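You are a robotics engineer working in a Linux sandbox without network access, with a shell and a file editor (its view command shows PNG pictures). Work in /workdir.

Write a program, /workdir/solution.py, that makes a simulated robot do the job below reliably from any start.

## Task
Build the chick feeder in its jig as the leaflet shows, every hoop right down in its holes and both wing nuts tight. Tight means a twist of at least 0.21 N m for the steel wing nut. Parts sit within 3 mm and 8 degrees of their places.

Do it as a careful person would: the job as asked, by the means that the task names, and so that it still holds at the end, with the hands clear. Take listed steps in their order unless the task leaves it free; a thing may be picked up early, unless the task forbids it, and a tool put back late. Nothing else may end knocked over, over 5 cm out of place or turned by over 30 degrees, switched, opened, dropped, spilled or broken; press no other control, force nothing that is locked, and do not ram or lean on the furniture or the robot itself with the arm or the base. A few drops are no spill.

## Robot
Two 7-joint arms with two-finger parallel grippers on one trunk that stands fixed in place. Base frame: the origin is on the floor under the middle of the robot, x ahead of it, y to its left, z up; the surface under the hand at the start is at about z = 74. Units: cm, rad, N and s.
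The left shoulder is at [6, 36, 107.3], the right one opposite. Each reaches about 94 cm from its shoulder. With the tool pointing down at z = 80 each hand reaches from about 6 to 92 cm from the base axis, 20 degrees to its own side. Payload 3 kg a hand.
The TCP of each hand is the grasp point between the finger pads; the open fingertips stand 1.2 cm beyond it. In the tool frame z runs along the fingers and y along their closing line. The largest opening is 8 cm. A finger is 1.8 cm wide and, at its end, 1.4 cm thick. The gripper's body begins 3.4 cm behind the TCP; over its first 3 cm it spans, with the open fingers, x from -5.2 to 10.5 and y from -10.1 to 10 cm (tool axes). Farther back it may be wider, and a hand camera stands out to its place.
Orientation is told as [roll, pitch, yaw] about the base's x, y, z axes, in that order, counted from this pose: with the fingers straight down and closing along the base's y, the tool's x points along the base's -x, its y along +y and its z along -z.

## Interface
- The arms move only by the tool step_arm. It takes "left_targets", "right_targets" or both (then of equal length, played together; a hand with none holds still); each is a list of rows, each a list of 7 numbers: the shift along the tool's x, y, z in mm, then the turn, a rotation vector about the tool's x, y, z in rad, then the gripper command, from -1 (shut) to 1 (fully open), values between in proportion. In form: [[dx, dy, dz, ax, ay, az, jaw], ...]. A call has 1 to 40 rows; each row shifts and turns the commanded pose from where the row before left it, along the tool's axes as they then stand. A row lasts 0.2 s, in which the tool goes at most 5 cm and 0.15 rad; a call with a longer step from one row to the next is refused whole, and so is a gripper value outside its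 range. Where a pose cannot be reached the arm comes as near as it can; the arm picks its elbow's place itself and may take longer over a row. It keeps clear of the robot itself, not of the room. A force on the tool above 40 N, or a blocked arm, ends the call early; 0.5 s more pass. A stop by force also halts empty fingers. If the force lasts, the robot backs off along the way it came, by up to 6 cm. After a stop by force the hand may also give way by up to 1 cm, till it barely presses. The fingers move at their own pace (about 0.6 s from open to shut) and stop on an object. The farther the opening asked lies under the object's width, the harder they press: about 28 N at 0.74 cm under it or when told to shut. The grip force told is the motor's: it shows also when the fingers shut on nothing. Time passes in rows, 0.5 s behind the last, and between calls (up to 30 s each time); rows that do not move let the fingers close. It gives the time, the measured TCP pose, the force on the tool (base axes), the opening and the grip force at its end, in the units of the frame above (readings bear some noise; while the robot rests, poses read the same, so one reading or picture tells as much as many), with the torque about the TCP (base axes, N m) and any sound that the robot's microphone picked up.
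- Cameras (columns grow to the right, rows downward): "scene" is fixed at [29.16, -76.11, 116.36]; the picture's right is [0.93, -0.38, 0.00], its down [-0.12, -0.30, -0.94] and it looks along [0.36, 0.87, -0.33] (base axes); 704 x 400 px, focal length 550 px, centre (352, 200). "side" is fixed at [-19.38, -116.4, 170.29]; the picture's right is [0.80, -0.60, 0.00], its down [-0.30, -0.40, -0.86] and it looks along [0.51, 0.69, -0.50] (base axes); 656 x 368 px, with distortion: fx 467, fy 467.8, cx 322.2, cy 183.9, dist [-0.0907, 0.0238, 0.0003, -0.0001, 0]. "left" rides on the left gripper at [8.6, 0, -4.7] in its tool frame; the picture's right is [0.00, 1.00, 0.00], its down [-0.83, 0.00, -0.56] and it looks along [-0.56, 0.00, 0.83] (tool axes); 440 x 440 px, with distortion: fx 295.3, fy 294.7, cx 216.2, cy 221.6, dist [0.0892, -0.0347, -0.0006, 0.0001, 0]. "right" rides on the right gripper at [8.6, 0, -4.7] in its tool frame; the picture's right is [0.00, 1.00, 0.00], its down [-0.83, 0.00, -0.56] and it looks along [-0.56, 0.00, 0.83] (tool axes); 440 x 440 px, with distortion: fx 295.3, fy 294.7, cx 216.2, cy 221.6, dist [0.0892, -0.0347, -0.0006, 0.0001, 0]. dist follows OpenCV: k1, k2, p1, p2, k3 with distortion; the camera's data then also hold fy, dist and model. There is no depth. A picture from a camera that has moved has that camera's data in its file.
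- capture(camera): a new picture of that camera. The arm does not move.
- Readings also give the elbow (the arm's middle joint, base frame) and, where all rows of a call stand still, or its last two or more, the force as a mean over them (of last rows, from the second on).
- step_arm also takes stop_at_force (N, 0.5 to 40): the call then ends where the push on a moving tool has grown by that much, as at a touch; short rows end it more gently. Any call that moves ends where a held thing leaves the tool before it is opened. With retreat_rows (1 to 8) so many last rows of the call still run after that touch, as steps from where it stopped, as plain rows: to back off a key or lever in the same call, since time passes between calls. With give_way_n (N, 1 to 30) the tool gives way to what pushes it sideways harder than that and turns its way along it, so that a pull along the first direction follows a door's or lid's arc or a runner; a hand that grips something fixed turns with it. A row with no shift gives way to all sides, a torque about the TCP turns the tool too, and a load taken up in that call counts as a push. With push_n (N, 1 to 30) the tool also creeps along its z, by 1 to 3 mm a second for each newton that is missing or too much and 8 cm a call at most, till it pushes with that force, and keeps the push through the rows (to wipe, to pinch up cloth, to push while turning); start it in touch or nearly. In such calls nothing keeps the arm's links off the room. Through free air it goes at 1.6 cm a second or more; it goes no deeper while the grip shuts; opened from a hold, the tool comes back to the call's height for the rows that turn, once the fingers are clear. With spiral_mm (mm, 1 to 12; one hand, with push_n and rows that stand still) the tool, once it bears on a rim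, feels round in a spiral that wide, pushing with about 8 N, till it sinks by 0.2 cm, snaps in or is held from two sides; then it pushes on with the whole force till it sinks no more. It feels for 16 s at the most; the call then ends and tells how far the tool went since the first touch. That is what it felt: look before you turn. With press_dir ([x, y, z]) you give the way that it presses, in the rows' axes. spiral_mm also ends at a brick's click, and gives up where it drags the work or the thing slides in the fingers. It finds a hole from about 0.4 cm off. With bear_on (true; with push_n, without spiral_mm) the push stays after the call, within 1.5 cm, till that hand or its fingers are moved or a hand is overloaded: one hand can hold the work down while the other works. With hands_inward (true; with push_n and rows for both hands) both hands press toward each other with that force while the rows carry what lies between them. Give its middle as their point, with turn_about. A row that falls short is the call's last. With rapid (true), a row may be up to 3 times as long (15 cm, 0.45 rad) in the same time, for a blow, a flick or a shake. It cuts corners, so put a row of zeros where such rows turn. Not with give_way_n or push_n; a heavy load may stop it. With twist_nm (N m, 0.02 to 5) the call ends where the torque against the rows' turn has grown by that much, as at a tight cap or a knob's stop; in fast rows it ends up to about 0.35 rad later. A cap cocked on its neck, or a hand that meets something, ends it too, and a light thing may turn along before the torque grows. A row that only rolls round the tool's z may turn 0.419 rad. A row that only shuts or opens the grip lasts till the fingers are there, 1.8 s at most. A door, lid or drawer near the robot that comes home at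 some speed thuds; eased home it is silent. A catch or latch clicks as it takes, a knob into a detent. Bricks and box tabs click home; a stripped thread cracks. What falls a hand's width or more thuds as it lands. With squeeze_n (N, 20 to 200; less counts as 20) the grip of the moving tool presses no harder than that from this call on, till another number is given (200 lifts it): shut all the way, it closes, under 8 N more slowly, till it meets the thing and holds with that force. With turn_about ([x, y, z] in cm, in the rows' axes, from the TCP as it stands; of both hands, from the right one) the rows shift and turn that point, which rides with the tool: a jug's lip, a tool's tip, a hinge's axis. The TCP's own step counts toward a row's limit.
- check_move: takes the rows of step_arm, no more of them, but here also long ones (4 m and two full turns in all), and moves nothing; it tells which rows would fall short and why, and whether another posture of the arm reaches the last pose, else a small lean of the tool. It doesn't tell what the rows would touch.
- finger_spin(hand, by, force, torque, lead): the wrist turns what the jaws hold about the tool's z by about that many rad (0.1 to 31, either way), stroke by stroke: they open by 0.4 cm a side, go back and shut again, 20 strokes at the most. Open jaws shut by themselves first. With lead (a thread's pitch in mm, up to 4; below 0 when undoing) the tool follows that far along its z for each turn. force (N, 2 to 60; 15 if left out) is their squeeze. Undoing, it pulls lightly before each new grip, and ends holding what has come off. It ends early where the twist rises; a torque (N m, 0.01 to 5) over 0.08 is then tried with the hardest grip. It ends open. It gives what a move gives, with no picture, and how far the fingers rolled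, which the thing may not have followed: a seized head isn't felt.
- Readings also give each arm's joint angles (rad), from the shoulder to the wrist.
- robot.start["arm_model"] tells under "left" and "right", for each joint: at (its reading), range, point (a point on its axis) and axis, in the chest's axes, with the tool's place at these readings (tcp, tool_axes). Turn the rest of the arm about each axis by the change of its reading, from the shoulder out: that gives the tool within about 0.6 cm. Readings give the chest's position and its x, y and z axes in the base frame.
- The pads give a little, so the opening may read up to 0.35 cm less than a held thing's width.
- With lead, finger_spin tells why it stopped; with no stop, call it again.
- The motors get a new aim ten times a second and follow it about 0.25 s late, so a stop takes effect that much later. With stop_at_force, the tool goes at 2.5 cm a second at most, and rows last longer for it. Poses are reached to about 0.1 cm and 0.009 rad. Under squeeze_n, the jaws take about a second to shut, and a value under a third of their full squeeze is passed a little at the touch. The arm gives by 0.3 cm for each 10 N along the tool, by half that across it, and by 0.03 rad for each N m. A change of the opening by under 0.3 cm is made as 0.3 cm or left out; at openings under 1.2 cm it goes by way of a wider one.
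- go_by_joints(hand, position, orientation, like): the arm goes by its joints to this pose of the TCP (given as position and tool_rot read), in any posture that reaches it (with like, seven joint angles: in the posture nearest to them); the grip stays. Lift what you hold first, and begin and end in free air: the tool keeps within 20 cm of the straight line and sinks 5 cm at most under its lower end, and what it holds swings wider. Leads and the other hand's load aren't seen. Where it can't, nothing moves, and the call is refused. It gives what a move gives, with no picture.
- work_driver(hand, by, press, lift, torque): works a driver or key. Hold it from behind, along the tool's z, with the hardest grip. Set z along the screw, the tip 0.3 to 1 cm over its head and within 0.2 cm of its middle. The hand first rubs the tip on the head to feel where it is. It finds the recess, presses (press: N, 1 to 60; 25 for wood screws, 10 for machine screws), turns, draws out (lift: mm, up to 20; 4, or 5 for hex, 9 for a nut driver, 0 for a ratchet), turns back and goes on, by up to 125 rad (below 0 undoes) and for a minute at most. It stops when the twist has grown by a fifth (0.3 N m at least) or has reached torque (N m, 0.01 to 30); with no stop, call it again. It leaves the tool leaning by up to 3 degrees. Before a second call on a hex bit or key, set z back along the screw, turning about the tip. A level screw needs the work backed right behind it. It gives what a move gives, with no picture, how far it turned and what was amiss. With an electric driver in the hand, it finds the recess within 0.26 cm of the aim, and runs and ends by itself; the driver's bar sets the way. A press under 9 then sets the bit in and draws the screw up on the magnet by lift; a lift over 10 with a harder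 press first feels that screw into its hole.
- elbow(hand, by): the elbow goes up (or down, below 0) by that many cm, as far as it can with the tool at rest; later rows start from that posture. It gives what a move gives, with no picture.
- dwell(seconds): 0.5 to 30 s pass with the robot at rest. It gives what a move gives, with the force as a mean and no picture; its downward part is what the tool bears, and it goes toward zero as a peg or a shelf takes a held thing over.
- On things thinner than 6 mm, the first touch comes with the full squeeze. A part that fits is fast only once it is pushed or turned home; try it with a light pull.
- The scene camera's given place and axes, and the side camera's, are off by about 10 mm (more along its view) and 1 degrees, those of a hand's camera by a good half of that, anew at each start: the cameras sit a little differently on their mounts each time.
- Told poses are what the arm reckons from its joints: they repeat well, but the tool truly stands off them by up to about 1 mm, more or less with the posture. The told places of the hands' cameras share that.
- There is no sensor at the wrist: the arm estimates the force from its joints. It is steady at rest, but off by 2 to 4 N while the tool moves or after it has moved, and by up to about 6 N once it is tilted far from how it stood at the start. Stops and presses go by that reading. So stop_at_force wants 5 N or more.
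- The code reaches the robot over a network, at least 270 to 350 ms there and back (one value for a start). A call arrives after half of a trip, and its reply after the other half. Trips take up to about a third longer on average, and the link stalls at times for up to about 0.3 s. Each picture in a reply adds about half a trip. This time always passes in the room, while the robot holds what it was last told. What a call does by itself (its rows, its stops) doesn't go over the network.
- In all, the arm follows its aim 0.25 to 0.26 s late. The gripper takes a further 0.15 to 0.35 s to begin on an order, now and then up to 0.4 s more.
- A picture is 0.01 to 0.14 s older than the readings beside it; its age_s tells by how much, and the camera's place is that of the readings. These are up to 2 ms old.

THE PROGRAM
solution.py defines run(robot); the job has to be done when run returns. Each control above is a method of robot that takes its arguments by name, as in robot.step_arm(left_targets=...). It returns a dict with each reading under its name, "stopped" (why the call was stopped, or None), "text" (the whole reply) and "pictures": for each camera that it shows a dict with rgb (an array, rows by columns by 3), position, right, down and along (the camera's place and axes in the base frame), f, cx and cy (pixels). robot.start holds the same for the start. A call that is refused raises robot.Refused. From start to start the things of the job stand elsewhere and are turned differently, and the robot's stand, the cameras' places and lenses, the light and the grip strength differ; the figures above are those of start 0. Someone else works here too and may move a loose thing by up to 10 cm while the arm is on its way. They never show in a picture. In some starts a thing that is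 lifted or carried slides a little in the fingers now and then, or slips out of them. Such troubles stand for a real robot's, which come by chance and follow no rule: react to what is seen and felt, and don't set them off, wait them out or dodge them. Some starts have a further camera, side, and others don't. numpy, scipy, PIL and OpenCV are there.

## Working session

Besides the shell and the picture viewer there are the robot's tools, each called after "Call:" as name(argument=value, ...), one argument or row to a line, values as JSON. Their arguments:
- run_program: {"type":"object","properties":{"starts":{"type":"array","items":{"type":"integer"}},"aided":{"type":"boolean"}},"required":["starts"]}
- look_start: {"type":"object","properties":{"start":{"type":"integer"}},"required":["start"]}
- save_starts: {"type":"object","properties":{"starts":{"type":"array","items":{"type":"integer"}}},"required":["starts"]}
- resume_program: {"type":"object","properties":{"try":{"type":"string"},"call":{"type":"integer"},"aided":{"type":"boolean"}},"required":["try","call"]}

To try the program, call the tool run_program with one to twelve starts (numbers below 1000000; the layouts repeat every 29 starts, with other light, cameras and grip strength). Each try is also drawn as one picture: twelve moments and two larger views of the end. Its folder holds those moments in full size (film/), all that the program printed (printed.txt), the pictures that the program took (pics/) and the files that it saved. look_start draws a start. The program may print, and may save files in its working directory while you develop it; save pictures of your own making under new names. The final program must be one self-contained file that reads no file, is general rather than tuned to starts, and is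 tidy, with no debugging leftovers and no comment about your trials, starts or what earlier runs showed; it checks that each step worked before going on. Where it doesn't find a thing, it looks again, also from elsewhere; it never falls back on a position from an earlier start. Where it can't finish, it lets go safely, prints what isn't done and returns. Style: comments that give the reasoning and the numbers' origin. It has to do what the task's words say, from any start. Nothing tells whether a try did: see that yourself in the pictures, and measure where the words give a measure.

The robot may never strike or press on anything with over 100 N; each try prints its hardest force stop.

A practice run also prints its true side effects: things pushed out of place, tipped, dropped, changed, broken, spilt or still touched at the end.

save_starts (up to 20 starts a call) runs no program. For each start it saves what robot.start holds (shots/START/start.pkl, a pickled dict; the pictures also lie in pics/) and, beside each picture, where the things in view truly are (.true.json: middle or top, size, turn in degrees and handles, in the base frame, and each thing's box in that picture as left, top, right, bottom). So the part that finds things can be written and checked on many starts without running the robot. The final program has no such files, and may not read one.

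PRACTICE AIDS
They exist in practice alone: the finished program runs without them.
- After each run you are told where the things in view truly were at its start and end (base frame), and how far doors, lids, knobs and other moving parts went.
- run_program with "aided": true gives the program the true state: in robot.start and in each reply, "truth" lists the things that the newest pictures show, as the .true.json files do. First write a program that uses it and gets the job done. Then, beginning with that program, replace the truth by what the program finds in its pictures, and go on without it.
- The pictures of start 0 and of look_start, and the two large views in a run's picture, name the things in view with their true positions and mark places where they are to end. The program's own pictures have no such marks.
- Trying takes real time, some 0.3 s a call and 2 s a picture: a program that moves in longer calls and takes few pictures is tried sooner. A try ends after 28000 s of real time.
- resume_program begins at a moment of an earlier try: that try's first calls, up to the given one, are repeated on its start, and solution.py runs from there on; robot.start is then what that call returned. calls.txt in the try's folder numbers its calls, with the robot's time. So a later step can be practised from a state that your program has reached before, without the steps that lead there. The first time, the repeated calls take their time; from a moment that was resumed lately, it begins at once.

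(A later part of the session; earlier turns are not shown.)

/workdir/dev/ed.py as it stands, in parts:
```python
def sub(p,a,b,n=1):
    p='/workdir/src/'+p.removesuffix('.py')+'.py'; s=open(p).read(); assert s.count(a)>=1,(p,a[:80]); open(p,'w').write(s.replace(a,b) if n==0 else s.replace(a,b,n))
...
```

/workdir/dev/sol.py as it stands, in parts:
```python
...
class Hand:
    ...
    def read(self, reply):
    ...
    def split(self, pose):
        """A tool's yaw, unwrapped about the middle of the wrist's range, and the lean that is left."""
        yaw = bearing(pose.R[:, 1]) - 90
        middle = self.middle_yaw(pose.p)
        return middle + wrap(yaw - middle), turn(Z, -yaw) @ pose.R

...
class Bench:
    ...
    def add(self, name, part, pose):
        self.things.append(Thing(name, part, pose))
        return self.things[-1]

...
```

```bash
cd /workdir && cat src/40_trough.py src/50_bench.py src/75_recover.py
```

```text
# ------------------------------------------------ calibrating on the trough

# The dark side of the two shut pads and the ends of the white fingers beside them, in the tool frame.
SHUT_PADS = Outline(*(edge([0.9, y, -0.35], [0.9, y, 0.85], spacing=0.1) for y in (-0.821, 0.821)),
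                    edge([0.9, -0.65, 1.022], [0.9, 0.65, 1.022], spacing=0.1),
                    *(edge([0.9, 0.92 * k, 1.04], [0.9, 1.22 * k, 1.04], spacing=0.04) for k in (-1, 1)))


def see_holes(view, trough):
    """Pairs (index, pixel) of the rim's holes that show near where a trough pose puts them."""
    found = []
    for i, place in enumerate(trough(HOLES)):
        if view.shows(view.project(place), 8):
            centre = dot_centre(view, place, HOLE_DIAMETER)
            if centre is not None:
                found.append((i, view.project(centre)))
    return found


def search_trough(view, rim_z):
    """Looks for the hole pattern anywhere in a picture; returns a rough pose and the holes seen."""
    dots = dark_dots(view, rim_z, HOLE_DIAMETER)
    if len(dots) < 13:
        return None, []
    tree, design, best = cKDTree(dots), np.c_[HOLES[:, :2], np.ones(16)], (13, None, None, None)
    # Any two dots may be the end holes of a row.  The camera is not calibrated yet,
    # so the scale may be 10 % off, and an affine map takes up the skew.
    for a, b in np.argwhere(np.abs(norm(dots[:, None] - dots[None]) / (7 * HOLE_PITCH) - 1) < 0.1):
        along = (dots[b] - dots[a]) / (7 * HOLE_PITCH)
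        places = dots[a] + (HOLES - HOLES[0])[:, :2] @ [along, np.cross(Z, along)]
        for reach in (0.7, 0.35, 0.25):
            gap, index = tree.query(places)
            near = gap < reach
            if near.sum() < 11:
                break
            affine = np.linalg.lstsq(design[near], dots[index[near]], rcond=None)[0]
            places = design @ affine
        else:
            score = np.sum(1 - gap[near])
            if score > best[0] and np.sum(near[:2]) and np.sum(near[-2:]):
                best = (score, affine, near, index)
    _, affine, near, index = best
    if affine is None:
        return None, []
    order = np.arange(16) if affine[0, 1] > 0 else np.arange(16)[::-1]
    seen = [(order[i], dot_centre(view, dots[index[i]], HOLE_DIAMETER)) for i in np.flatnonzero(near)]
    return flat(affine[2], bearing(affine[0]) % 180), [(i, view.project(c)) for i, c in seen if c is not None]


def fit_mount(sightings, trough, pads=None):
    """Fits the trough's pose and the camera's mount to holes seen from several sides.

    pads: a picture, the pads' edge points in it and what match_edges found for them.
    """
    def errors(v):
        holes = flat(v[:3], v[3])(HOLES)
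        out = [v[4:7] / 3, v[7:] / 0.06]   # a weak pull toward the told mount
        for view, seen in sightings:
            view.cam = view.told.nudged(v[4:])
            out.append((view.project(holes[[i for i, _ in seen]]) - [uv for _, uv in seen]).ravel())
        if pads:
            view, points, (index, pixels, normal, weight) = pads
            view.cam = view.told.nudged(v[4:])
            out.append(2 * weight * ((view.project(points[index]) - pixels) * normal).sum(1))
        return np.concatenate(out)

    fit = least_squares(errors, np.r_[trough.p, trough.yaw, np.zeros(6)], loss="soft_l1", f_scale=0.4, x_scale="jac")
    return flat(fit.x[:3], fit.x[3]), fit.x[4:], np.median(np.abs(errors(fit.x)[6:]))


def find_trough(hand):
    """A rough pose, from pictures taken ever farther from the middle of the bench."""
    for x, y in ((62, -7), (62, 8), (62, -22), (50, -7), (70, -7), (55, 22), (55, -36)):
        hand.follow(hand.swing(hand.within_reach(viewpoint(np.array([x, y, BENCH + RIM]), 33, 0, 15))))
        trough, _ = search_trough(hand.look(), BENCH + RIM)
        if trough is not None:
            return trough
    raise Trouble("the trough was not found")


def calibrate(hand, trough):
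    """Finds the hand camera's true mount, which may be 1.5 cm and a degree off the told one."""
    hand.jaw = 0.0
    shots = []
    # Turns tell where the camera sits, shifts how it is turned: along, distance, yaw, pitch.
    for along, distance, yaw, pitch in ((0, 24, -62, 10), (0, 21, 0, 15), (9, 22, 0, 12), (-9, 22, 0, 12),
                                        (0, 28, 25, 0), (0, 24, 80, 15), (0, 25, 140, 20)):
        hand.follow(hand.swing(hand.within_reach(viewpoint(trough([along, 0, 0]), distance, -hand.sign * yaw, pitch))))
        shots.append((hand.look(), hand.pose))
    found = [(view, *search_trough(view, trough.p[2])) for view, _ in shots]
    found = [(view, pose, seen) for view, pose, seen in found if seen]
    if len(found) < 3:
        raise Trouble("the trough's holes do not show well enough to calibrate on")
    # Where an end of the trough is hidden, the pattern may be taken a hole further on: so each picture is left out in turn.
    trough, mount, _ = min((fit_mount([(view, seen) for view, _, seen in some], some[0][1])
                            for some in itertools.combinations(found, len(found) - 1)), key=lambda fit: fit[2])
    # The shut pads tie the camera to the true fingers, whatever the joints tell.  They show alike in
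    # all the pictures, so their mean has no edges of the bench that could be taken for them.
    still, pads = copy.copy(shots[1][0]), SHUT_PADS.placed(shots[1][1])
    still.rgb = np.mean([view.rgb for view, _ in shots], axis=0)
    for reach in (0, 13, 4):
        for view in [still] + [view for view, _ in shots]:
            view.cam = view.told.nudged(mount)
        sightings = [(view, see_holes(view, trough)) for view, _ in shots]
        trough, mount, error = fit_mount([(view, seen) for view, seen in sightings if seen], trough,
                                         reach and (still, pads.points, match_edges(still, pads, reach, anywhere=True)))
    if error > 0.5:
        raise Trouble("the camera's calibration does not fit")
    hand.trough, hand.mount = trough, mount
    # The colour cast differs between cameras: take the hues of the trough's floor and of the bench around the jig.
    around = patch(Pose([0, 0, -RIM]), 24, 16, 0.5)
    areas = patch(Pose([0, 0, FLOOR]), 11, 2, 0.5), around[np.abs(around[..., 1]) > 8][None]
    hand.hues = [np.median(np.vstack([view.sample(view.hue, trough(area))[view.shows(view.project(trough(area)))]
                                      for view, _ in shots]), axis=0) for area in areas]


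def locate_trough(view, trough, blockers):
    """The trough's pose in a close picture, or None.  It has 2 mm of play in its jig."""
    fits = []
    # The jig's edges run 2 mm beside the end plates' and may be taken for them, so a poor fit is begun anew nearby.
    for aside, rise in itertools.product((0, 0.15, -0.15), (0, -0.15, 0.15)):
        start = trough([0, aside, rise])
        fits.append(fit_outline([view], TROUGH.outline, lambda v: flat(start + v[:3], trough.yaw + v[3]),
                                np.array([0.2, 0.2, 0.03, 0.5]), (5, 3, 2, 1.5), lambda pose: TROUGH.solids(pose) + blockers))
        if fits[0][1] > 0.85:
            break
    pose, share = max(fits, key=lambda fit: fit[1] - 0.2 * norm(fit[0].p - trough.p))
    return pose if share > 0.5 else None


# ------------------------------------------- the bench, and moving about over it

class Thing:
    def __init__(self, name, part, pose):
        self.name, self.part, self.pose = name, part, pose
        self.holder = None               # the rack or block that it stands in
        self.seat = None                 # its pose on the trough, once it is built in

    @property
    def middle(self):
        return self.pose(self.part.centre)

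    @property
    def top(self):
        return self.pose(self.part.cloud)[:, 2].max()


class Bench:
    """What stands where, and the two hands that work among it."""

    def __init__(self, robot):
        self.robot = robot
        self.left, self.right = self.hands = Hand(robot, "left"), Hand(robot, "right")
        self.things, self.height = [], BENCH

    def add(self, name, part, pose):
        self.things.append(Thing(name, part, pose))
        return self.things[-1]

    def other(self, hand):
        return self.left if hand is self.right else self.right

    def standing(self, without=()):
        return [t for t in self.things if t.pose is not None and t not in without
                and all(t is not hand.held for hand in self.hands)]

    def cloud(self, without=()):
        return np.vstack([np.zeros((0, 3))] + [t.pose(t.part.cloud) for t in self.standing(without)])

    def blockers(self, without=()):
        """Boxes that hide what lies behind them."""
        return [box for t in self.standing(without) for box in t.part.solids(t.pose)]

    def room(self, hand, poses, opening, cloud, load=None):
        """The least room, beyond what it needs, around a hand and its load (part, hold) at some poses."""
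        low, high, needed = hand_boxes(opening)
        corners, tall, least = box_corners(low, high), cloud[cloud[:, 2] > self.height + 5], 3.0
        for pose in poses:
            points = pose.inv()(cloud)
            near = (np.abs(points - [2, 0, -13]) < [14, 14, 18]).all(1)
            # The fingers work close to things on purpose, so a millimetre counts for more there;
            # and the bench's height is known so well that it only has to be cleared.
            least = min(least, ((box_gaps(points[near], low, high) - needed) * np.where(needed < 0.2, 4, 1)).min(),
                        1 + (pose(corners)[..., 2].min(1) - self.height - needed).min() * 8, hand.forearm_room(pose, tall))
            if load:
                part, hold = load
                bounds = part.cloud.min(0)[None], part.cloud.max(0)[None]
                # A load may slide down by 2 cm in the jaws, so it wants three times the room.
                least = min(least, (box_gaps((pose @ hold).inv()(cloud), *bounds)[0] - 0.3) / 3,
                            (pose @ hold)(part.cloud)[:, 2].min() - self.height - 0.3)
        return least

    def travel(self, hand, goal, polite=True, within=0.0):
        """Takes a hand to a goal, or within some cm.

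        If the arm gets stuck, it rises, sends the other one off, takes its usual posture and tries again.
        """
        if polite:
            self.make_way(hand, goal)
            if hand.twisted and not hand.held:
                self.park(hand)
        stopped = hand.follow(self.route(hand, goal))
        if stopped and norm(hand.pose.p - goal.p) >= within:
            note(f"STUCK {hand.side} {stopped[:30]} at {hand.pose.p} for {goal.p} {hand.joints} {hand.reply['text'][-300:]}")
            hand.move(Pose(at_height(hand.aim.p, max(hand.aim.p[2], self.height + 28)), hand.aim.R))
            if polite and not self.other(hand).held:
                self.park(self.other(hand))
            hand.untwist()
            stopped = hand.follow(self.route(hand, goal))
        if stopped and norm(hand.pose.p - goal.p) >= within:
            raise Trouble(f"the {hand.side} arm is stuck: {stopped}")

    def route(self, hand, goal):
        """Poses on a free way to a goal: up, across and down, no higher than it has to."""
        cloud, load = self.cloud(), hand.held and (hand.held.part, hand.hold)
        opening = max(hand.jaw, hand.opening)
        # Where the ends themselves are cramped, the way up and down need not be roomier than they are.
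        wanted = min(1.0, self.room(hand, [hand.aim, goal], opening, cloud, load) - 0.05)
        best = (-np.inf, None)
        for back, rise in itertools.product((0, 6, 14), (0, 3, 7, 12, 18)):
            level = max(hand.aim.p[2], goal.p[2]) + rise
            ends = [Pose(at_height(end.p, level) - back * X * (end.p[0] > 62), end.R) for end in (hand.aim, goal)]
            if back == rise == 0 and self.room(hand, hand.swing(goal), opening, cloud, load) > 2:
                ends = [hand.aim, goal]
            legs = hand.line(ends[0]), hand.swing(ends[1], ends[0]), hand.line(goal, start=ends[1])
            path = sum(legs, [])
            halves = [hand.line(b, 2.0, a) for a, b in zip([hand.aim] + path, path)]
            merit = min(self.room(hand, sum(halves, []), opening, cloud, load) - wanted, 0,
                        min(map(hand.slack, path)) - min(1.0, hand.slack(goal), hand.slack(hand.aim)) + 0.3)
            if norm(ends[1].p - ends[0].p) > 8:      # a long way across is taken fast, and less exactly
                merit -= 0.1 * want(self.room(hand, legs[1], opening, cloud, load), 1)
            if merit > best[0]:
                best = (merit, legs)
            if merit >= 0:
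                break
        if best[0] < -0.5 - max(wanted, 0):
            raise Trouble(f"there is no free way for the {hand.side} hand")
        # The arm lags a quarter of a second: a row's rest at each corner keeps it from cutting across.
        path, start = [], hand.aim
        for leg in best[1]:
            if norm(leg[-1].p - start.p) + angle_between(leg[-1].R, start.R) > 1e-3:
                path += path[-1:] + leg
            start = leg[-1]
        return path or [goal]

    def parking(self, hand):
        return Pose([*PARKING * [1, hand.sign], self.height + 30], down())

    def park(self, hand):
        if norm(hand.aim.p - self.parking(hand).p) > 1:
            self.travel(hand, self.parking(hand), polite=False)
        hand.untwist()

    def make_way(self, hand, goal):
        """Sends the other hand off if it is near this one's way."""
        other = self.other(hand)
        way = np.linspace(hand.aim.p, goal.p, 12)
        beyond = (way[:, 1].max() - other.aim.p[1]) if hand is self.right else (other.aim.p[1] - way[:, 1].min())
        if not other.held and (beyond > -8 or norm((way - other.aim.p)[:, :2]).min() < 24):
            self.park(other)



# ------------------------------------------------------------ after a mishap

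def nut_places(bench, near):
    """Pairs (part, pose) for a lost nut, the likeliest first: on the bench near a place, on the feeder, anywhere."""
    def spots(views, area, count):
        return ((NUT_SPOT, pose) for pose in itertools.islice(iter(lambda: recognise(bench, views, "nut", area), None), count))

    yield from spots(*look_around(bench, near, 18), 2)
    nut = Thing("nut", NUT, None)
    for place in sorted(bench.trough.pose([[x, 0, FLOOR + 0.7] for x in (-STUD, -8, 0, 8, STUD)]), key=lambda p: norm(p - near)):
        if norm((place - near)[:2]) < 30:
            views = close_looks(bench, nearest_hand(bench, place), nut, place, 3, 19)
            merit, pose = comb(bench, nut, views, place, (7, 4.5, 1.2))
            if merit > 0.6:
                yield NUT, pose
    for views in surveys(bench):
        yield from spots(views, WORK_AREA, 3)


def find_nut(bench, near):
    """Adds a lost nut to the bench again.  False if it is not to be found."""
    found, wrong = False, []
    for part, pose in nut_places(bench, near):
        nut = bench.add("nut", part, pose)
        found = study_nut(bench, nut) is not None
        if found:
            break
        wrong.append(nut)                # it stays for now, so that the search passes over it
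    bench.things = [t for t in bench.things if t not in wrong]
    return found


def resting_on(part, R):
    """A part with some axes that rests on the level z = 0, with its middle over the origin."""
    return Pose(-R @ part.centre - ((part.cloud - part.centre) @ R[2]).min() * Z, R)


def all_round(points, closing):
    """Grips on some points of a part, from all sides, with the jaws closing along one of its axes."""
    axes = Rotation.align_vectors([closing], [Y])[0].as_matrix()
    turns = [axes @ turn(Y, angle) @ turn(Z, flip) for angle in range(0, 360, 10) for flip in (0, 180)]
    return [(0, Pose(point - R @ PAD, R).inv()) for point in points for R in turns]


# How a fallen thing may be taken, and the ways in which it can rest, in the order of the regrips that they still need.
FALLEN = {
    "bracket": ([Handling(all_round([[UPRIGHT, y, z] for y in (-1.3, 1.3) for z in (3, 5.5, 8, 9.8)], X)
                          + all_round([[x, y, 0.1] for x in (-1.5, 0.9) for y in (-1.2, 1.2)], Z), 2.6, (0.04, 0.45)),
                 Handling(all_round([[UPRIGHT, 0, z] for z in (3, 5.5, 8, 9.8)] + [[-1.5, 0, 0.1], [0.9, 0, 0.1]], Y), 6.0, (3.6, 4.3))],
                [[np.eye(3)], [turn(X, 90), turn(X, -90)], [turn(Y, -90)]]),
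    "bar": ([Handling([grip for closing, up in ((Y, Z), (Z, Y))
                       for grip in all_round([x * X + k * 0.3 * up for x in (-6, -2, 2, 6) for k in (-1, 1)], closing)], 3.4, (1.3, 2.5))],
            [[turn(X, roll) for roll in range(0, 360, 90)]])}


def regrips_needed(bench, thing):
    """Its rank among the ways to rest; one more than the last if it leans, or if a bar is not on the bench."""
    ranks = FALLEN[thing.name][1]
    raised = thing.name == "bar" and thing.middle[2] > bench.height + BAR_HALF + 0.4
    return next((rank for rank, rests in enumerate(ranks)
                 if not raised and any(R[2] @ thing.pose.R[2] > np.cos(np.radians(8)) for R in rests)), len(ranks))


def plan_regrip(bench, thing):
    """The easiest (choice, handling) that brings a fallen thing to a better rest, or else to a freer spot; or None."""
    handlings, ranks = FALLEN[thing.name]
    targets = []
    for rank, rests in enumerate(ranks[:regrips_needed(bench, thing) + 1]):
        for rest in (resting_on(thing.part, R) for R in rests):
            spots = free_spots(bench, thing, rest, HANDLING[thing.name], bench.hands, otherwise=4)
            targets += [(cost + 10 * rank, spot @ rest) for cost, spot in spots[:40]]
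    choices = [(plan(bench, [thing], handling, sorted(targets, key=lambda target: target[0])), handling) for handling in handlings]
    return min((choice for choice in choices if choice[0]), key=lambda choice: choice[0][0], default=None)


def regrip(bench, thing):
    found = plan_regrip(bench, thing)
    if found is None:
        raise Trouble(f"no hand can get at the fallen {thing.name}")
    (_, hand, _, hold, target), handling = found
    note(f"regrip {hand.side} {found[0][0]:.1f} rank {regrips_needed(bench, thing)} open {handling.opening} at {np.round(hold.inv()(PAD), 1)} z {np.round((thing.pose @ hold.inv()).R[:, 2], 2)} -> {np.round((target @ hold.inv()).R[:, 2], 2)} {np.round(target.p)} {np.round(target.R[2], 1)}")
    pick(bench, hand, thing, hold, handling)
    set_down(bench, hand, target, handling.opening)


def find_fallen(bench, thing):
    """Finds a thing that may lie anyhow near where it was last, and notes its pose.  False if it does not."""
    near, likely = thing.middle, [thing.pose] + [bench.trough.pose @ seats[0] for seats in SEATS.get(thing.name, ())]
    thing.pose, best, tried = None, (0.48, None), []
    views, area = look_around(bench, near, 25)
    guesses = [pose for _, pose in seek(bench, thing, views, near, 28, likely)]
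    if thing.name in LOOKS:
        guesses.insert(0, recognise(bench, views, thing.name, area))
    for guess in filter(None, guesses):
        middle = guess(thing.part.centre)
        if best[0] < 0.7 and len(tried) < 4 and all(norm(middle - other) > 4 for other in tried):
            thing.pose = guess
            tried.append(middle)
            close = close_looks(bench, nearest_hand(bench, middle), thing, middle, 3, 19 if thing.name in ("partition", "hoop") else 24)
            best = max([best] + seek(bench, thing, close, middle, 8, [guess] + likely)[:1], key=lambda fit: fit[0])
    # Of the poses that look the same, the one that is nearest to upright.
    same = {"partition": [Pose([0, 0, -PARTITION_HEIGHT], turn(X, 180))],
            "bar": [Pose([0, 0, 0], turn(X, roll)) for roll in (90, 180, 270)]}.get(thing.name, [])
    thing.pose = best[1] and max([best[1]] + [best[1] @ other for other in same], key=lambda pose: pose.R[2, 2])
    note(f"fallen {thing.name} {best[0]:.2f} {thing.pose and (np.round(thing.middle, 1), np.round(thing.pose.R[2], 2))} {[(t['centre'], t['yaw'], t['tilt']) for h in bench.hands for t in truths(h, thing.name) if thing.pose and norm(t['centre'] - thing.middle) < 4][:1]}")
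    return thing.pose is not None


def find_again(bench, thing):
    """Forgets where a thing was and looks for it, near there and else everywhere; if it has fallen over, sets it up."""
    if thing.holder or thing.name in STOCK:
        holder, count = thing.holder or thing, sum(t.name == thing.name for t in bench.things)
        bench.things = [t for t in bench.things if holder not in (t, t.holder)]
        views, area = look_around(bench, holder.pose.p, 14)
        if not identify(bench, views, holder.name, area) and survey(bench, [holder.name]):
            raise Trouble(f"the {holder.name} is not to be found")
        if sum(t.name == thing.name for t in bench.things) >= count:
            return
        thing = bench.add(thing.name, thing.part, thing.pose)
    if thing.name == "nut":
        bench.things.remove(thing)
        found = find_nut(bench, thing.middle)
    else:
        for _ in range(6):
            found = find_fallen(bench, thing)
            if not found or thing.name not in FALLEN or not regrips_needed(bench, thing):
                break
            try:
                regrip(bench, thing)
            except Mishap as mishap:
                print(f"{mishap}: looking again")
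        if not found:
            bench.things.remove(thing)
            found = thing.name in LOOKS and not survey(bench, [thing.name])
    if not found:
        raise Trouble(f"the {thing.name} is not to be found")


def loose(bench, kind, but=()):
    """The things of a kind that are not built in yet, from left to right.  If none is known, one is looked for."""
    for _ in range(2):
        things = [t for t in bench.things if t.name == kind and t.seat is None and t not in but]
        if things:
            return sorted(things, key=lambda t: -t.pose.p[1])
        holders = [t for t in bench.things if t.name in STOCK and STOCK[t.name][0] == kind]
        if holders:
            find_again(bench, holders[0])
        else:
            survey(bench, [next((holder for holder in STOCK if STOCK[holder][0] == kind), kind)])
    raise Trouble(f"there is no {kind} left to be seen")


def persist(bench, step, tries=8):
    """Does a step; after a mishap it finds the thing anew and starts the step over."""
    for _ in range(tries):
        mark(bench, "step")
        try:
            return step()
        except Mishap as mishap:
            print(f"{mishap}: looking again")
            note(f"MISHAP {mishap}")
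            find_again(bench, mishap.thing)
    raise Trouble(f"a step went wrong {tries} times")
```

```bash
cd /workdir && cat src/55_search.py src/57_lost.py
```

```text
# ------------------------------------------------------ searching for things

CELL = 0.4                               # of the search grid
WORK_AREA = (30, 96), (-60, 52)          # what the arms reach of the bench


def sheet(half_x, half_y, z, step=1.0):
    return patch(Pose([0, 0, z]), half_x, half_y, step).reshape(-1, 3)


def fence(half_x, half_y, z, step=1.0):
    """Points along a rectangle's sides."""
    corners = np.array([[-1, -1, 1], [1, -1, 1], [1, 1, 1], [-1, 1, 1], [-1, -1, 1]]) * [half_x, half_y, z]
    return np.vstack([edge(a, b, spacing=step).points for a, b in zip(corners, corners[1:])])


def up_the_leaflet(xs, heights):
    return np.array([[x, z * np.tan(np.radians(LEAFLET_LEAN)), z] for x in xs for z in heights])


# For each kind: its material, points that should show it, points that should not, and the yaws to try.
LOOKS = {
    "leaflet": ("paper", up_the_leaflet(np.linspace(-20.3, 20.3, 15), (0.8, 3)),
                np.vstack([up_the_leaflet(np.linspace(-20, 20, 15), [-0.8]),
                           up_the_leaflet((-22.5, -21.8, 21.8, 22.5), (0, 0.8, 3))]), np.arange(-130, -49, 2)),
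    "rack": ("pine", sheet(12.6, 4.2, 1.8, 1.4), fence(13.8, 5.6, 1.8), np.arange(0, 180, 3)),
    "block": ("pine", sheet(3.3, 3.3, 2, 1.1), fence(4.9, 4.4, 2), np.arange(0, 180, 6)),
    "bar": ("red", sheet(11.6, 0.4, 1.2, 0.4)[::2], fence(13, 1.9, 1.2), np.arange(0, 180, 2)),
    "bracket": ("steel", np.vstack([sheet(2.4, 1.6, 0.2, 0.8) - 1.2 * X,
                                    [[UPRIGHT, y, z] for y in (-1.4, -0.5, 0.5, 1.4) for z in (2, 5, 8, 10.5)]]),
                np.vstack([[[2.5, y, 0.2] for y in np.linspace(-2, 2, 7)],
                           [[x, y, 0.2] for x in np.linspace(-2, 2, 6) for y in (-2.6, 2.6)],
                           [[UPRIGHT, y, z] for y in (-2.7, 2.7) for z in (5, 8, 10.5)]]), np.arange(0, 360, 6)),
    "nut": ("steel", sheet(0.8, 0.4, 1, 0.4), fence(2.2, 1.8, 1, 0.8), np.arange(0, 180, 30)),
}


def covered(view, things, grow=3):
    """A mask of the pixels in which known things or the fingers show."""
    mask = np.zeros(view.bright.shape, np.uint8)
    for thing in things:
        solids = thing.part.boxes if thing.part.opaque else [(thing.part.cloud.min(0), thing.part.cloud.max(0))]
        for low, high in solids:
            points = thing.pose(np.vstack([cuboid(low, high, 1.5).points, box_corners(np.array([low]), np.array([high]))[0]]))
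            seen = view.cam.inv()(points)
            points = points[np.abs(seen[:, :2]).max(1) < 1.3 * seen[:, 2]]   # as far out as the lens's model holds
            if len(points) > 2:
                cv2.fillConvexPoly(mask, cv2.convexHull(np.round(view.project(points)).astype(np.int32)), 1)
    mask = cv2.dilate(mask, np.ones((2 * grow + 1,) * 2))
    return (mask > 0) | ~view.shows(np.indices(mask.shape)[::-1].transpose(1, 2, 0), 1)


def candidates(views, kind, known, height, area=WORK_AREA, count=4):
    """The best few (score, flat pose) at which the pictures' colours look like a thing of some kind."""
    material, inside, outside, yaws = LOOKS[kind]
    rim = int(np.abs(np.vstack([inside, outside])[:, :2]).max() * 1.1 / CELL) + 4
    xs, ys = (np.arange(low - rim * CELL, high + rim * CELL, CELL) for low, high in area)
    seen = [(~covered(view, known)).astype(np.float32) for view in views]
    images = [np.dstack([view.material(material) * clear, clear]) for view, clear in zip(views, seen)]
    maps = {}
    for z in set(np.r_[inside[:, 2], outside[:, 2]]):
        grid = np.stack(np.meshgrid(xs, ys, [height + z], indexing="ij"), -1)[:, :, 0]
        total = sum(view.sample(image, grid) for view, image in zip(views, images))
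        # What no picture shows counts as rather not of that material.
        maps[z] = (total[..., 0] - 0.4 * np.maximum(1 - total[..., 1], 0)) / np.maximum(total[..., 1], 1)
    best = np.full((len(xs) - 2 * rim, len(ys) - 2 * rim), -np.inf, np.float32)
    best_yaw = np.zeros_like(best)
    for yaw in yaws:
        score = np.zeros_like(best)
        for points, weight in ((inside, 0.5 / len(inside)), (outside, -0.5 / len(outside))):
            cells = np.round(points @ turn(Z, yaw).T / CELL).astype(int) + rim
            for (i, j, _), z in zip(cells, points[:, 2]):
                score += weight * maps[z][i:i + len(best), j:j + best.shape[1]]
        best_yaw[score > best] = yaw
        best = np.maximum(best, score)
    found = []
    for _ in range(count):
        i, j = np.unravel_index(best.argmax(), best.shape)
        found.append((float(best[i, j]), flat([xs[i + rim], ys[j + rim], height], best_yaw[i, j])))
        best[max(i - 5, 0):i + 6, max(j - 5, 0):j + 6] = -np.inf
    return found


def best_fit(views, outline, guesses, solids, blockers):
    """Of several rough poses (score, pose), the one that fits colours and edges best: (merit, pose)."""
    fits = []
    for score, guess in guesses:
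        pose, share = fit_outline(views, outline, sliding(guess), np.array([0.5, 0.5, 4]), (7, 4, 2),
                                  lambda pose: solids(pose) + blockers)
        fits.append((min(score, 0.8) + share - 1 if score > 0.2 else -1, pose))
    return max(fits, key=lambda fit: fit[0])


def recognise(bench, views, kind, area=WORK_AREA):
    """The pose of the thing of some kind that shows best beside the known ones, or None."""
    guesses = candidates(views, kind, bench.standing(), bench.height, area, 8 if kind == "nut" else 3)
    if kind == "nut":
        # Too small for more than its place from afar.  Grey patches at the bench's far edge are out of reach anyway.
        return next((pose for score, pose in guesses
                     if score > 0.35 and min(norm((pose.p - shoulder)[:2]) for shoulder in SHOULDER.values()) < 90), None)
    if kind == "leaflet":
        guesses = [(score, pose @ Pose([0, 0, 0], turn(X, -LEAFLET_LEAN))) for score, pose in guesses]
    elif kind == "bar":
        guesses = [(score, pose.shifted(BAR_HALF * Z)) for score, pose in guesses]
    elif kind == "block":                # nearly square, so its colours leave a quarter turn open
        guesses += [(score, pose.turned(Z, 90, pose.p)) for score, pose in guesses]
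    elif kind == "bracket":              # its upright may mirror the wood, so the colours leave open at which end it is
        guesses += [(score, pose.turned(Z, 180, pose(-1.22 * X))) for score, pose in guesses]
    merit, pose = best_fit(views, PARTS[kind].outline, guesses, PARTS[kind].solids, bench.blockers())
    return pose if merit >= -0.1 else None


def identify(bench, views, kind, area=WORK_AREA):
    """Adds a thing of some kind to the bench, with all that stands in it.  False if the pictures show none."""
    pose = recognise(bench, views, kind, area)
    if pose:
        thing = bench.add(kind, PARTS[kind], pose)
        if kind in STOCK:
            take_stock(bench, views, thing)
    return bool(pose)


def take_stock(bench, views, holder):
    """Adds the hoops that stand in a rack, or the partitions in a block."""
    kind, places = STOCK[holder.name]
    part = PARTS[kind]
    for place in places:
        blockers = bench.blockers()
        for lean in (0, 12, -12) if kind == "hoop" else [0]:
            pose, share = fit_outline(views, part.outline, sliding(leaning(holder.pose @ place, lean)), np.array([0.1, 0.1, 0.5]),
                                      (4, 2), lambda pose: part.solids(pose) + blockers)
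            if share > (0.45 if kind == "hoop" and not lean else 0.62):   # the block's own edges lend an empty slot up to 0.55
                bench.add(kind, part, leaning(pose, 0)).holder = holder
                break


def overview(bench, hand, spots, distance=38):
    """Pictures of the bench around some spots (x, y, pitch), from high above all that stands on it."""
    views = []
    for x, y, pitch in spots:
        hand.jaw = 8.0
        bench.travel(hand, hand.within_reach(viewpoint(np.array([x, y, bench.height]), distance, 0, pitch)))
        views.append(hand.look())
    return views


def nearest_hand(bench, place):
    return max(bench.hands, key=lambda hand: min(hand.slack(Pose(place + 8 * Z, down())), 8) - norm(hand.aim.p - place) / 8)


def close_looks(bench, hand, thing, target, count=2, nearest=15.0):
    """Pictures of a spot on a thing, from as near as there is room and from sides well apart."""
    cloud, blockers, options = bench.cloud(), bench.blockers([thing]), []
    for distance, yaw, pitch in itertools.product(nearest + np.array([0, 4, 8, 13]), range(-120, 121, 30), (-10, 5, 20, 35)):
        pose = viewpoint(target, distance, yaw, pitch)
        eye = pose(CAMERA_AT)
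        if hand.slack(pose) > 1.5 and pose.p[2] > target[2] + 3:
            options.append((distance + abs(yaw) / 30 + abs(pitch - 5) / 10, pose, (eye - target) / distance))
    spot = target + [[0, 0, 0.5], [1.2, 0, 0], [-1.2, 0, 0], [0, 1.2, 0], [0, -1.2, 0]]
    spot = spot[[all(box_gaps(pose.inv()([point]), low[None], high[None])[0] > 0.4 for pose, low, high in blockers)
                 for point in spot]]
    views, taken = [], []
    for _, pose, way in sorted(options, key=lambda option: option[0]):
        if (all(way @ other < np.cos(np.radians(32)) for other in taken) and not hidden(spot, pose(CAMERA_AT), blockers).any()
                and bench.room(hand, [pose], 8, cloud) > 0.8):
            hand.jaw = 8.0
            bench.travel(hand, pose)
            views.append(hand.look())
            taken.append(way)
            if len(views) == count:
                break
    return views or overview(bench, hand, [(*target[:2], 22)], 30)


def match_shape(views, pieces, material, rests, centre, reach, known, step=0.06):
    """Slides the silhouette of some convex pieces over close pictures, for each of some poses that they may rest in.

    Returns (share, pose), the best first; the share of the silhouette that shows the material runs from -1 to 1.
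    """
    middle = np.vstack(pieces).mean(0)
    size = 1.5 * norm(np.vstack(pieces) - middle).max()
    level = Pose(at_height(centre, np.mean([rest(middle)[2] for rest in rests])))
    grid, n = patch(level, reach + size, reach + size, step), int(size / step)
    maps = [view.sample(np.where(covered(view, known, 1), -0.1, view.material(material)).astype(np.float32), grid)
            for view in views]
    found = []
    for rest in rests:
        pose, total, area = rest.shifted(at_height(centre - rest(middle), 0)), 0, 0
        for view, seen in zip(views, maps):
            mask = np.zeros((2 * n + 1, 2 * n + 1), np.uint8)
            for piece in pieces:
                way = pose(piece) - view.cam.p
                cast = view.cam.p + way * ((level.p[2] - view.cam.p[2]) / way[:, 2:]) - level.p
                cv2.fillConvexPoly(mask, cv2.convexHull(np.int32(16 * (cast[:, 1::-1] / step + n))), 1, shift=4)
            total, area = total + cv2.matchTemplate(seen, mask.astype(np.float32), cv2.TM_CCORR), area + int(mask.sum())
        i, j = np.unravel_index(total.argmax(), total.shape)
        found.append((total[i, j], total[i, j] / area, pose.shifted(grid[i + n, j + n] - level.p)))
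    return [match[1:] for match in sorted(found, key=lambda match: -match[0])]


def surveys(bench):
    """Pictures of the whole bench; and if more are asked for, these and nearer ones."""
    views = []
    for distance, spots in ((38, ((48, 8, 22), (48, 33, 22), (74, 30, 26), (74, 6, 28), (76, 4, 4))),
                            (30, ((42, 2, 22), (42, 24, 22), (50, 46, 22), (66, 46, 22), (62, 26, 34),
                                  (80, 36, 22), (80, 18, 22), (78, 2, 26)))):
        for hand in bench.hands:
            views += overview(bench, hand, [(x, y * hand.sign, pitch) for x, y, pitch in spots], distance)
        yield views


def survey(bench, missing):
    """Looks over the whole bench for things of some kinds.  Returns those that it does not find."""
    for views in surveys(bench):
        # Large things first: what they hide is then left out of the search for the small ones.
        missing = [kind for kind in missing if not identify(bench, views, kind)]
        if not missing:
            break
    return missing


def look_around(bench, place, reach):
    """Four pictures of the bench near a place, and the area (xs, ys) within a reach of it."""
    area = [np.clip([middle - reach, middle + reach], *limits) for middle, limits in zip(place, ((26, 96), (-66, 60)))]
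    x, y = np.clip(place[:2], (40, -50), (76, 50))
    spots = (x, y - 8, 26), (x, y + 8, 26), (x + 3, y + 8, 4), (x + 3, y - 8, 4)
    return overview(bench, bench.left if y > 0 else bench.right, spots, 36), area

# ------------------------------------------------ finding a thing that has fallen

def without_known(bench, thing, view):
    """A copy of a picture in which the edges of all other known things are wiped out."""
    blockers, others = bench.blockers([thing]), bench.standing([thing])
    wiped = covered(view, [t for t in others if t.name == "leaflet"], 1).astype(np.uint8)
    for other in others:
        edges = Outline(other.part.outline, *(cuboid(low, high, 0.12) for _, low, high in other.part.solids(other.pose)))
        for pixel in edge_profiles(view, edges.placed(other.pose), 1, blockers)[1]:
            cv2.circle(wiped, tuple(np.round(pixel).astype(int)), 3, 1, -1)
    view = copy.copy(view)
    view.gradients = [g * (1 - wiped[..., None]) for g in view.gradients]
    return view


def straight_edges(view):
    """The unit rays [segment, end] to the ends of the straight edges in a picture."""
    found = []
    for image in (90 * view.bright, 150 * view.hue[..., 0]):
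        lines = cv2.createLineSegmentDetector().detect(np.clip(image - np.median(image) + 128, 0, 255).astype(np.uint8))[0]
        found += [] if lines is None else list(lines.reshape(-1, 2, 2))
    ends = np.reshape([line for line in found if norm(line[1] - line[0]) > 14 and view.shows(line.mean(0))], (-1, 2, 2))
    return view.rays(ends)


def edges_in_space(views, longest):
    """Pairs of ends of the straight edges that two pictures have in common."""
    found = []
    for (one, rays), (other, others) in itertools.combinations([(view.cam.p, straight_edges(view)) for view in views], 2):
        # Each edge spans a plane with its camera, and the other camera's rays are cut with that.
        normals, crossing = (unit(np.cross(r[:, 0], r[:, 1])) for r in (rays, others))
        i, j = np.nonzero(np.abs(normals @ crossing.T) < np.cos(np.radians(8)))
        cut = lambda eye, r, at, n: eye + r * ((n @ (at - eye))[:, None] / (r * n[:, None]).sum(2))[..., None]
        ends = np.concatenate([cut(one, rays[i], other, crossing[j]), cut(other, others[j], one, normals[i])], 1)
        along = (ends * unit(ends[:, 1] - ends[:, 0])[:, None]).sum(2)
        shared = np.minimum(along[:, 1], along[:, 2:].max(1)) - np.maximum(along[:, 0], along[:, 2:].min(1))
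        length = np.ptp(along, axis=1)
        good = np.flatnonzero((shared > 0.4 * length) & (length > 0.3 * longest) & (length < longest + 1))
        found.append(np.stack([ends[good, along[good].argmin(1)], ends[good, along[good].argmax(1)]], 1))
    return np.vstack(found)


def edge_score(views, points, along, faces=None):
    """How well each of many outlines [outline, point] lies on the pictures' edges, within about two pixels."""
    total = 0
    for view in views:
        pixels = view.project(points)
        way = view.project(points + 0.02 * along) - pixels
        direction = np.round(np.arctan2(way[..., 1], way[..., 0]) / np.pi * DIRECTIONS).astype(int) % DIRECTIONS
        shown = view.shows(pixels)
        u, v = np.moveaxis(np.round(pixels).astype(int) * shown[..., None], -1, 0)
        facing = np.ones_like(shown) if faces is None else (faces * (view.cam.p - points)[..., None, :]).sum(-1).max(-1) >= 0
        total = total + (view.edge_nearness[direction, v, u] * (shown & facing)).sum(-1) / facing.sum(-1)
    return total / len(views)


def best_placed(views, outline, axes, places, count, apart):
    """Of many poses, given by axes and places, those few that fit best and differ from one another."""
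    rows = outline.rows[np.linspace(0, len(outline.rows) - 1, 70).astype(int), :12].reshape(-1, 4, 3)
    scores = [np.zeros(0)]
    for first in range(0, len(axes), 4000):
        placed = np.einsum("nij,mkj->nmki", axes[first:first + 4000], rows, optimize=True)
        scores.append(edge_score(views, placed[:, :, 0] + places[first:first + 4000, None], placed[:, :, 1], placed[:, :, 2:]))
    scores, best = np.concatenate(scores), []
    for i in np.argsort(-scores)[:60 * count]:
        pose = Pose(places[i], axes[i])
        if len(best) < count and all(cKDTree(other(outline.points)).query(pose(rows[:, 0]))[0].mean() > apart for other in best):
            best.append(pose)
    return best


def along_edges(segments, spine):
    """Axes and places of all the poses in which a part's straight edge (two ends) covers one of some segments."""
    frame = lambda way: Rotation.align_vectors([way], [X])[0].as_matrix()
    rolls, length = np.array([turn(X, roll) for roll in range(0, 360, 8)]), norm(spine[1] - spine[0])
    axes, places = [np.zeros((0, 3, 3))], [np.zeros((0, 3))]
    for start, end in [*segments, *segments[:, ::-1]]:
        spare, way = length - norm(end - start), unit(end - start)
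        for back in np.arange(min(spare, 0), max(spare, 0) + 0.2, 0.4) if spare > -1 else ():
            axes.append(frame(way) @ rolls @ frame(spine[1] - spine[0]).T)
            places.append(start - back * way - axes[-1] @ spine[0])
    return np.vstack(axes), np.vstack(places)


# For each kind, straight edges of which at least one shows however it lies; those that its symmetry repeats are left out.
SPINES = {"partition": [[[-2.7, 0, 0], [2.7, 0, 0]], [[2.7, 0, 0], [2.7, 0, -PARTITION_HEIGHT]]],
          "bracket": [[[UPRIGHT, y, 0], end] for y in (-2, 2) for end in ([UPRIGHT, y, 11], [1.83, y, 0])],
          "bar": [[[-12, BAR_HALF, BAR_HALF], [12, BAR_HALF, BAR_HALF]]]}


def fit_freely(bench, thing, views, wiped, guess):
    """(merit, pose) for a thing that may lie any way near a guess, in some pictures and their wiped copies."""
    part, blockers = thing.part, bench.blockers([thing])
    boxes, middle = (lambda pose: part.solids(pose) + blockers), Pose(part.centre)
    pose, _ = fit_outline(wiped, part.outline, lambda v: (guess @ middle).nudged(v) @ middle.inv(),
                          np.array([0.4, 0.4, 0.4, 0.1, 0.1, 0.1]), (6, 4, 3, 2, 1.5), boxes)
    # Edges that a known thing could explain count half; and the colour tells it from the seams between the planks.
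    share, count = support(views + wiped, part.outline.placed(pose), boxes(pose))
    colour = np.mean([view.sample(view.material("red" if part is BAR else "steel"), pose(part.cloud)[None]) for view in views])
    return share * min(count / (0.5 * len(views) * len(part.outline.points)), 1) + 0.15 * min(float(colour), 0), pose


def seek(bench, thing, views, near, reach, likely):
    """Pairs (merit, pose), the best first, for a thing that lies anyhow within some cm of a place, or in a likely pose."""
    wiped = [without_known(bench, thing, view) for view in views]
    guesses = [pose for pose in likely if norm((pose(thing.part.centre) - near)[:2]) < reach]
    if thing.name in SPINES and len(views) > 1:
        spines, chosen = np.array(SPINES[thing.name], float), []
        segments = edges_in_space(views, norm(spines[:, 1] - spines[:, 0]).max())
        heights = segments[..., 2] - bench.height
        segments = segments[(heights.min(1) > -0.4) & (heights.max(1) < 22) & (norm((segments.mean(1) - near)[:, :2]) < reach)]
        ways = segments[:, 1] - segments[:, 0]
        merit = edge_score(wiped, np.linspace(segments[:, 0], segments[:, 1], 16, axis=1), unit(ways)[:, None]) * norm(ways) ** 0.5
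        for segment in segments[np.argsort(-merit)]:
            if len(chosen) < 60 and all(min(norm(segment - other).max(), norm(segment[::-1] - other).max()) > 0.5 for other in chosen):
                chosen.append(segment)
        axes, places = map(np.vstack, zip(*(along_edges(np.reshape(chosen, (-1, 2, 3)), spine) for spine in spines)))
        above = (axes[:, 2] @ thing.part.cloud[::7].T).min(1) + places[:, 2] > bench.height - 0.6
        guesses += best_placed(wiped, thing.part.outline, axes[above], places[above], 16, 0.4)
    fits = []
    for _ in range(3):                   # the best one may have caught on the wrong edges, so it is shaken twice
        fits = sorted(fits + [fit_freely(bench, thing, views, wiped, guess) for guess in guesses], key=lambda fit: -fit[0])
        guesses = [pose.shifted(k * way) for _, pose in fits[:1] for way in pose.R.T for k in (-0.8, 0.8)]
    note(f"seek {[(round(fit[0], 2), *np.round(fit[1](thing.part.centre)).astype(int).tolist()) for fit in fits[:4]]}")
    return fits


# Axes all round, a sixteenth of a turn apart, for a part that is the same after half a turn about its z.
TUMBLED = [turn(Z, yaw) @ turn(X, tilt) @ turn(Z, spin) for tilt in np.linspace(0, 180, 9) for spin in np.arange(0, 180, 22.5)
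           for yaw in np.linspace(0, 360, max(round(16 * np.sin(np.radians(tilt))), 1), endpoint=False)]


def comb(bench, thing, views, middle, reach, step=0.15):
    """The best (merit, pose) for a small thing that lies anyhow within a reach (x, y, z) of a place."""
    part, blockers, wiped = thing.part, bench.blockers([thing]), [without_known(bench, thing, view) for view in views]
    outline, centre = part.outline.where(np.flatnonzero(part.outline.radius == 0)[::2]), part.centre
    cells, rim = np.ceil(np.divide(reach, step)).astype(int), int(norm(outline.points - centre).max() / step) + 1
    grid = middle + step * (np.moveaxis(np.indices(2 * (cells + rim) + 1), 0, -1) - cells - rim)
    # Each picture's edges are spread through space once; a pose's score is then a sum of shifted blocks.
    spaces = []
    for view in wiped:
        pixels = view.project(grid)
        shown = view.shows(pixels) & ~hidden(grid.reshape(-1, 3), view.cam.p, blockers).reshape(grid.shape[:3])
        u, v = np.moveaxis(np.round(pixels).astype(int) * shown[..., None], -1, 0)
        spaces.append(np.ascontiguousarray(np.int16(100 * view.edge_nearness)[:, v, u] * shown))
    found = []
    for axes in TUMBLED:
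        pose = Pose(middle - axes @ centre, axes)
        placed, total, count = outline.placed(pose), np.zeros(2 * cells + 1, np.int16), 20
        for view, space in zip(views, spaces):
            index, _, normal, _, _ = edge_profiles(view, placed, 1, part.solids(pose))
            directions = np.round(np.arctan2(normal[:, 0], -normal[:, 1]) / np.pi * DIRECTIONS).astype(int) % DIRECTIONS
            for direction, corner in zip(directions, np.round((placed.points[index] - middle) / step).astype(int) + rim):
                total += space[(direction, *map(slice, corner, corner + total.shape))]
            count += len(index)
        found.append((total.max() / count, pose.shifted(step * (np.unravel_index(total.argmax(), total.shape) - cells))))
    fits = [fit_freely(bench, thing, views, wiped, guess) for _, guess in sorted(found, key=lambda match: -match[0])[:12]]
    note(f"comb {max(f[0] for f in found):.0f} {[round(fit[0], 2) for fit in fits]}")
    return max(fits, key=lambda fit: fit[0])
```

```bash
cd /workdir && for s in 181 182 176; do echo $s; grep "twist \|wings \|loaded" runs/042_start$s/notes.txt | grep -v STOP | sed 's/np.float64//g; s/array//g; s/  */ /g' | awk '/wings/{w=$0; sub(/.*\] \[.*\] /,"",w); n=split($0,a," "); y=a[n-1]} /loaded/{l=$6} /twist/{printf "%s(%s w%s) ", $4, y, l} END{print ""}'; done; grep "wings " runs/042_start181/notes.txt | tail -3 | cut -c1-200
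```

```text
181
0.37(5.0, w1.72) 0.39(-28.0, w1.69) 0.35(-37.0, w1.82) 0.36(-38.0, w1.79) 0.33(-39.0, w1.79) 0.33(-40.0, w1.79) -0.06(-92.0, w1.22) -0.27(-117.0, w1.27) 0.02(-145.0, w2.96) 0.47(-174.0, w1.66) 0.37(145.0, w1.79) 0.53(144.0, w1.79) 0.38(142.0, w1.77) 
182
-0.03(69.0, w1.28) 0.04(41.0, w1.25) 0.06(26.0, w2.91) 0.32(-2.0, w1.66) 0.50(-34.0, w1.73) 0.35(-41.0, w1.82) 0.42(-42.0, w1.82) 0.46(-44.0, w1.79) -0.06(68.0, w1.28) 0.05(40.0, w2.98) 0.08(12.0, w1.66) 0.46(-31.0, w1.66) 0.31(-40.0, w1.79) 0.45(-41.0, w1.79) 0.22(-43.0, w1.79) 0.21(-45.0, w1.79) 0.41(-46.0, w1.79) 0.30(-47.0, w1.76) 
176
0.52(179.0, w1.26) 0.86(131.0, w1.37) 0.45(0.0, w1.26) 0.74(-48.0, w1.54) 0.70(-59.0, w1.71) 
1840 #215 wings [0.71, 0.75, 0.53, 0.47] [-0.07 -0.   -0.65] 146 [([59.1, -23.5, 76.7], 144.0, 0)]
1853 #216 wings [0.73, 0.74, 0.53, 0.53] [-0.06  0.   -0.65] 144 [([59.1, -23.5, 76.7], 142.0, 0)]
1867 #217 wings [0.72, 0.69, 0.5, 0.51] [-0.05  0.02 -0.63] 142 [([59.1, -23.5, 76.7], 140.0, 0)]
```

```bash
cd /workdir && cat > dev/lint.py <<'EOF'
import ast,sys,builtins,re
src=open('/workdir/solution.py').read(); tree=ast.parse(src)
loads=set(n.id for n in ast.walk(tree) if isinstance(n,ast.Name) and isinstance(n.ctx,ast.Load))|set(n.attr for n in ast.walk(tree) if isinstance(n,ast.Attribute) and isinstance(n.ctx,ast.Load))
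stores=set()
for n in ast.walk(tree):
    if isinstance(n,(ast.FunctionDef,ast.ClassDef)):
        stores.add(n.name)
        if n.name not in loads and not n.name.startswith('__') and n.name!='run': print('unused def',n.name,n.lineno)
    if isinstance(n,ast.Name) and isinstance(n.ctx,ast.Store): stores.add(n.id)
    if isinstance(n,ast.arg): stores.add(n.arg)
    if isinstance(n,ast.ExceptHandler) and n.name: stores.add(n.name)
    if isinstance(n,(ast.Import,ast.ImportFrom)):
        for a in n.names:
            nm=a.asname or a.name; stores.add(nm)
            if nm not in loads: print('unused import',nm)
    if isinstance(n,ast.Attribute) and isinstance(n.ctx,ast.Store) and n.attr not in loads: print('unused attr',n.attr,n.lineno)
for n in tree.body:
    if isinstance(n,ast.Assign):
        for t in ast.walk(n):
            if isinstance(t,ast.Name) and isinstance(t.ctx,ast.Store) and t.id not in loads: print('unused global',t.id,n.lineno)
for f in ast.walk(tree):
    if isinstance(f,ast.FunctionDef):
        L=set(n.id for n in ast.walk(f) if isinstance(n,ast.Name) and isinstance(n.ctx,ast.Load))
        for n in ast.walk(f):
            if isinstance(n,ast.Name) and isinstance(n.ctx,ast.Store) and n.id not in L and n.id!='_': print('unused local',f.name,n.id,n.lineno)
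        for a in f.args.args:
            if a.arg not in L and a.arg!='self': print('unused arg',f.name,a.arg)
for n in ast.walk(tree):
    if isinstance(n,ast.Name) and isinstance(n.ctx,ast.Load) and n.id not in stores and not hasattr(builtins,n.id): print('undefined',n.id,n.lineno)
lines=src.split('\n')
print(len(lines),'lines; over 130:',[i+1 for i,l in enumerate(lines) if len(l)>130])
EOF
cat > dev/build.sh <<'EOF'
#!/bin/bash
cd /workdir
if [ -n "$1" ]; then cat src/*.py dev/harness.py dev/st.py dev/$1.py > solution.py
else cat src/*.py | grep -v '^ *\(note\|mark\)(' | python3 -c "
import re,sys
sys.stdout.write(re.sub(r'\n+(# -----)',r'\n\n\n\1',sys.stdin.read()))" > solution.py; fi
cat src/*.py > dev/sol.py; python3 -m py_compile solution.py
EOF
dev/build.sh && python3 dev/lint.py; cat dev/ed.py
```

```text
unused import map_coordinates
unused import minimize
unused arg let_go bench
unused local measure_hold change 1759
unused local feel_in stopped 1783
unused local feel_in stopped 1786
unused local wings share 2055
2430 lines; over 130: [503, 508, 637, 687, 1309, 1311, 1408, 1528, 1622, 1662, 1664, 1884, 1915, 1935, 1966, 2193, 2196, 2216, 2242, 2372]
def sub(p,a,b,n=1):
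    p='/workdir/src/'+p.removesuffix('.py')+'.py'; s=open(p).read(); assert s.count(a)>=1,(p,a[:80]); open(p,'w').write(s.replace(a,b) if n==0 else s.replace(a,b,n))
def between(p,a,b,new):
    p='/workdir/src/'+p.removesuffix('.py')+'.py'; s=open(p).read(); i=s.index(a); j=s.index(b,i+1) if b else len(s); open(p,'w').write(s[:i]+new+s[j:])
```

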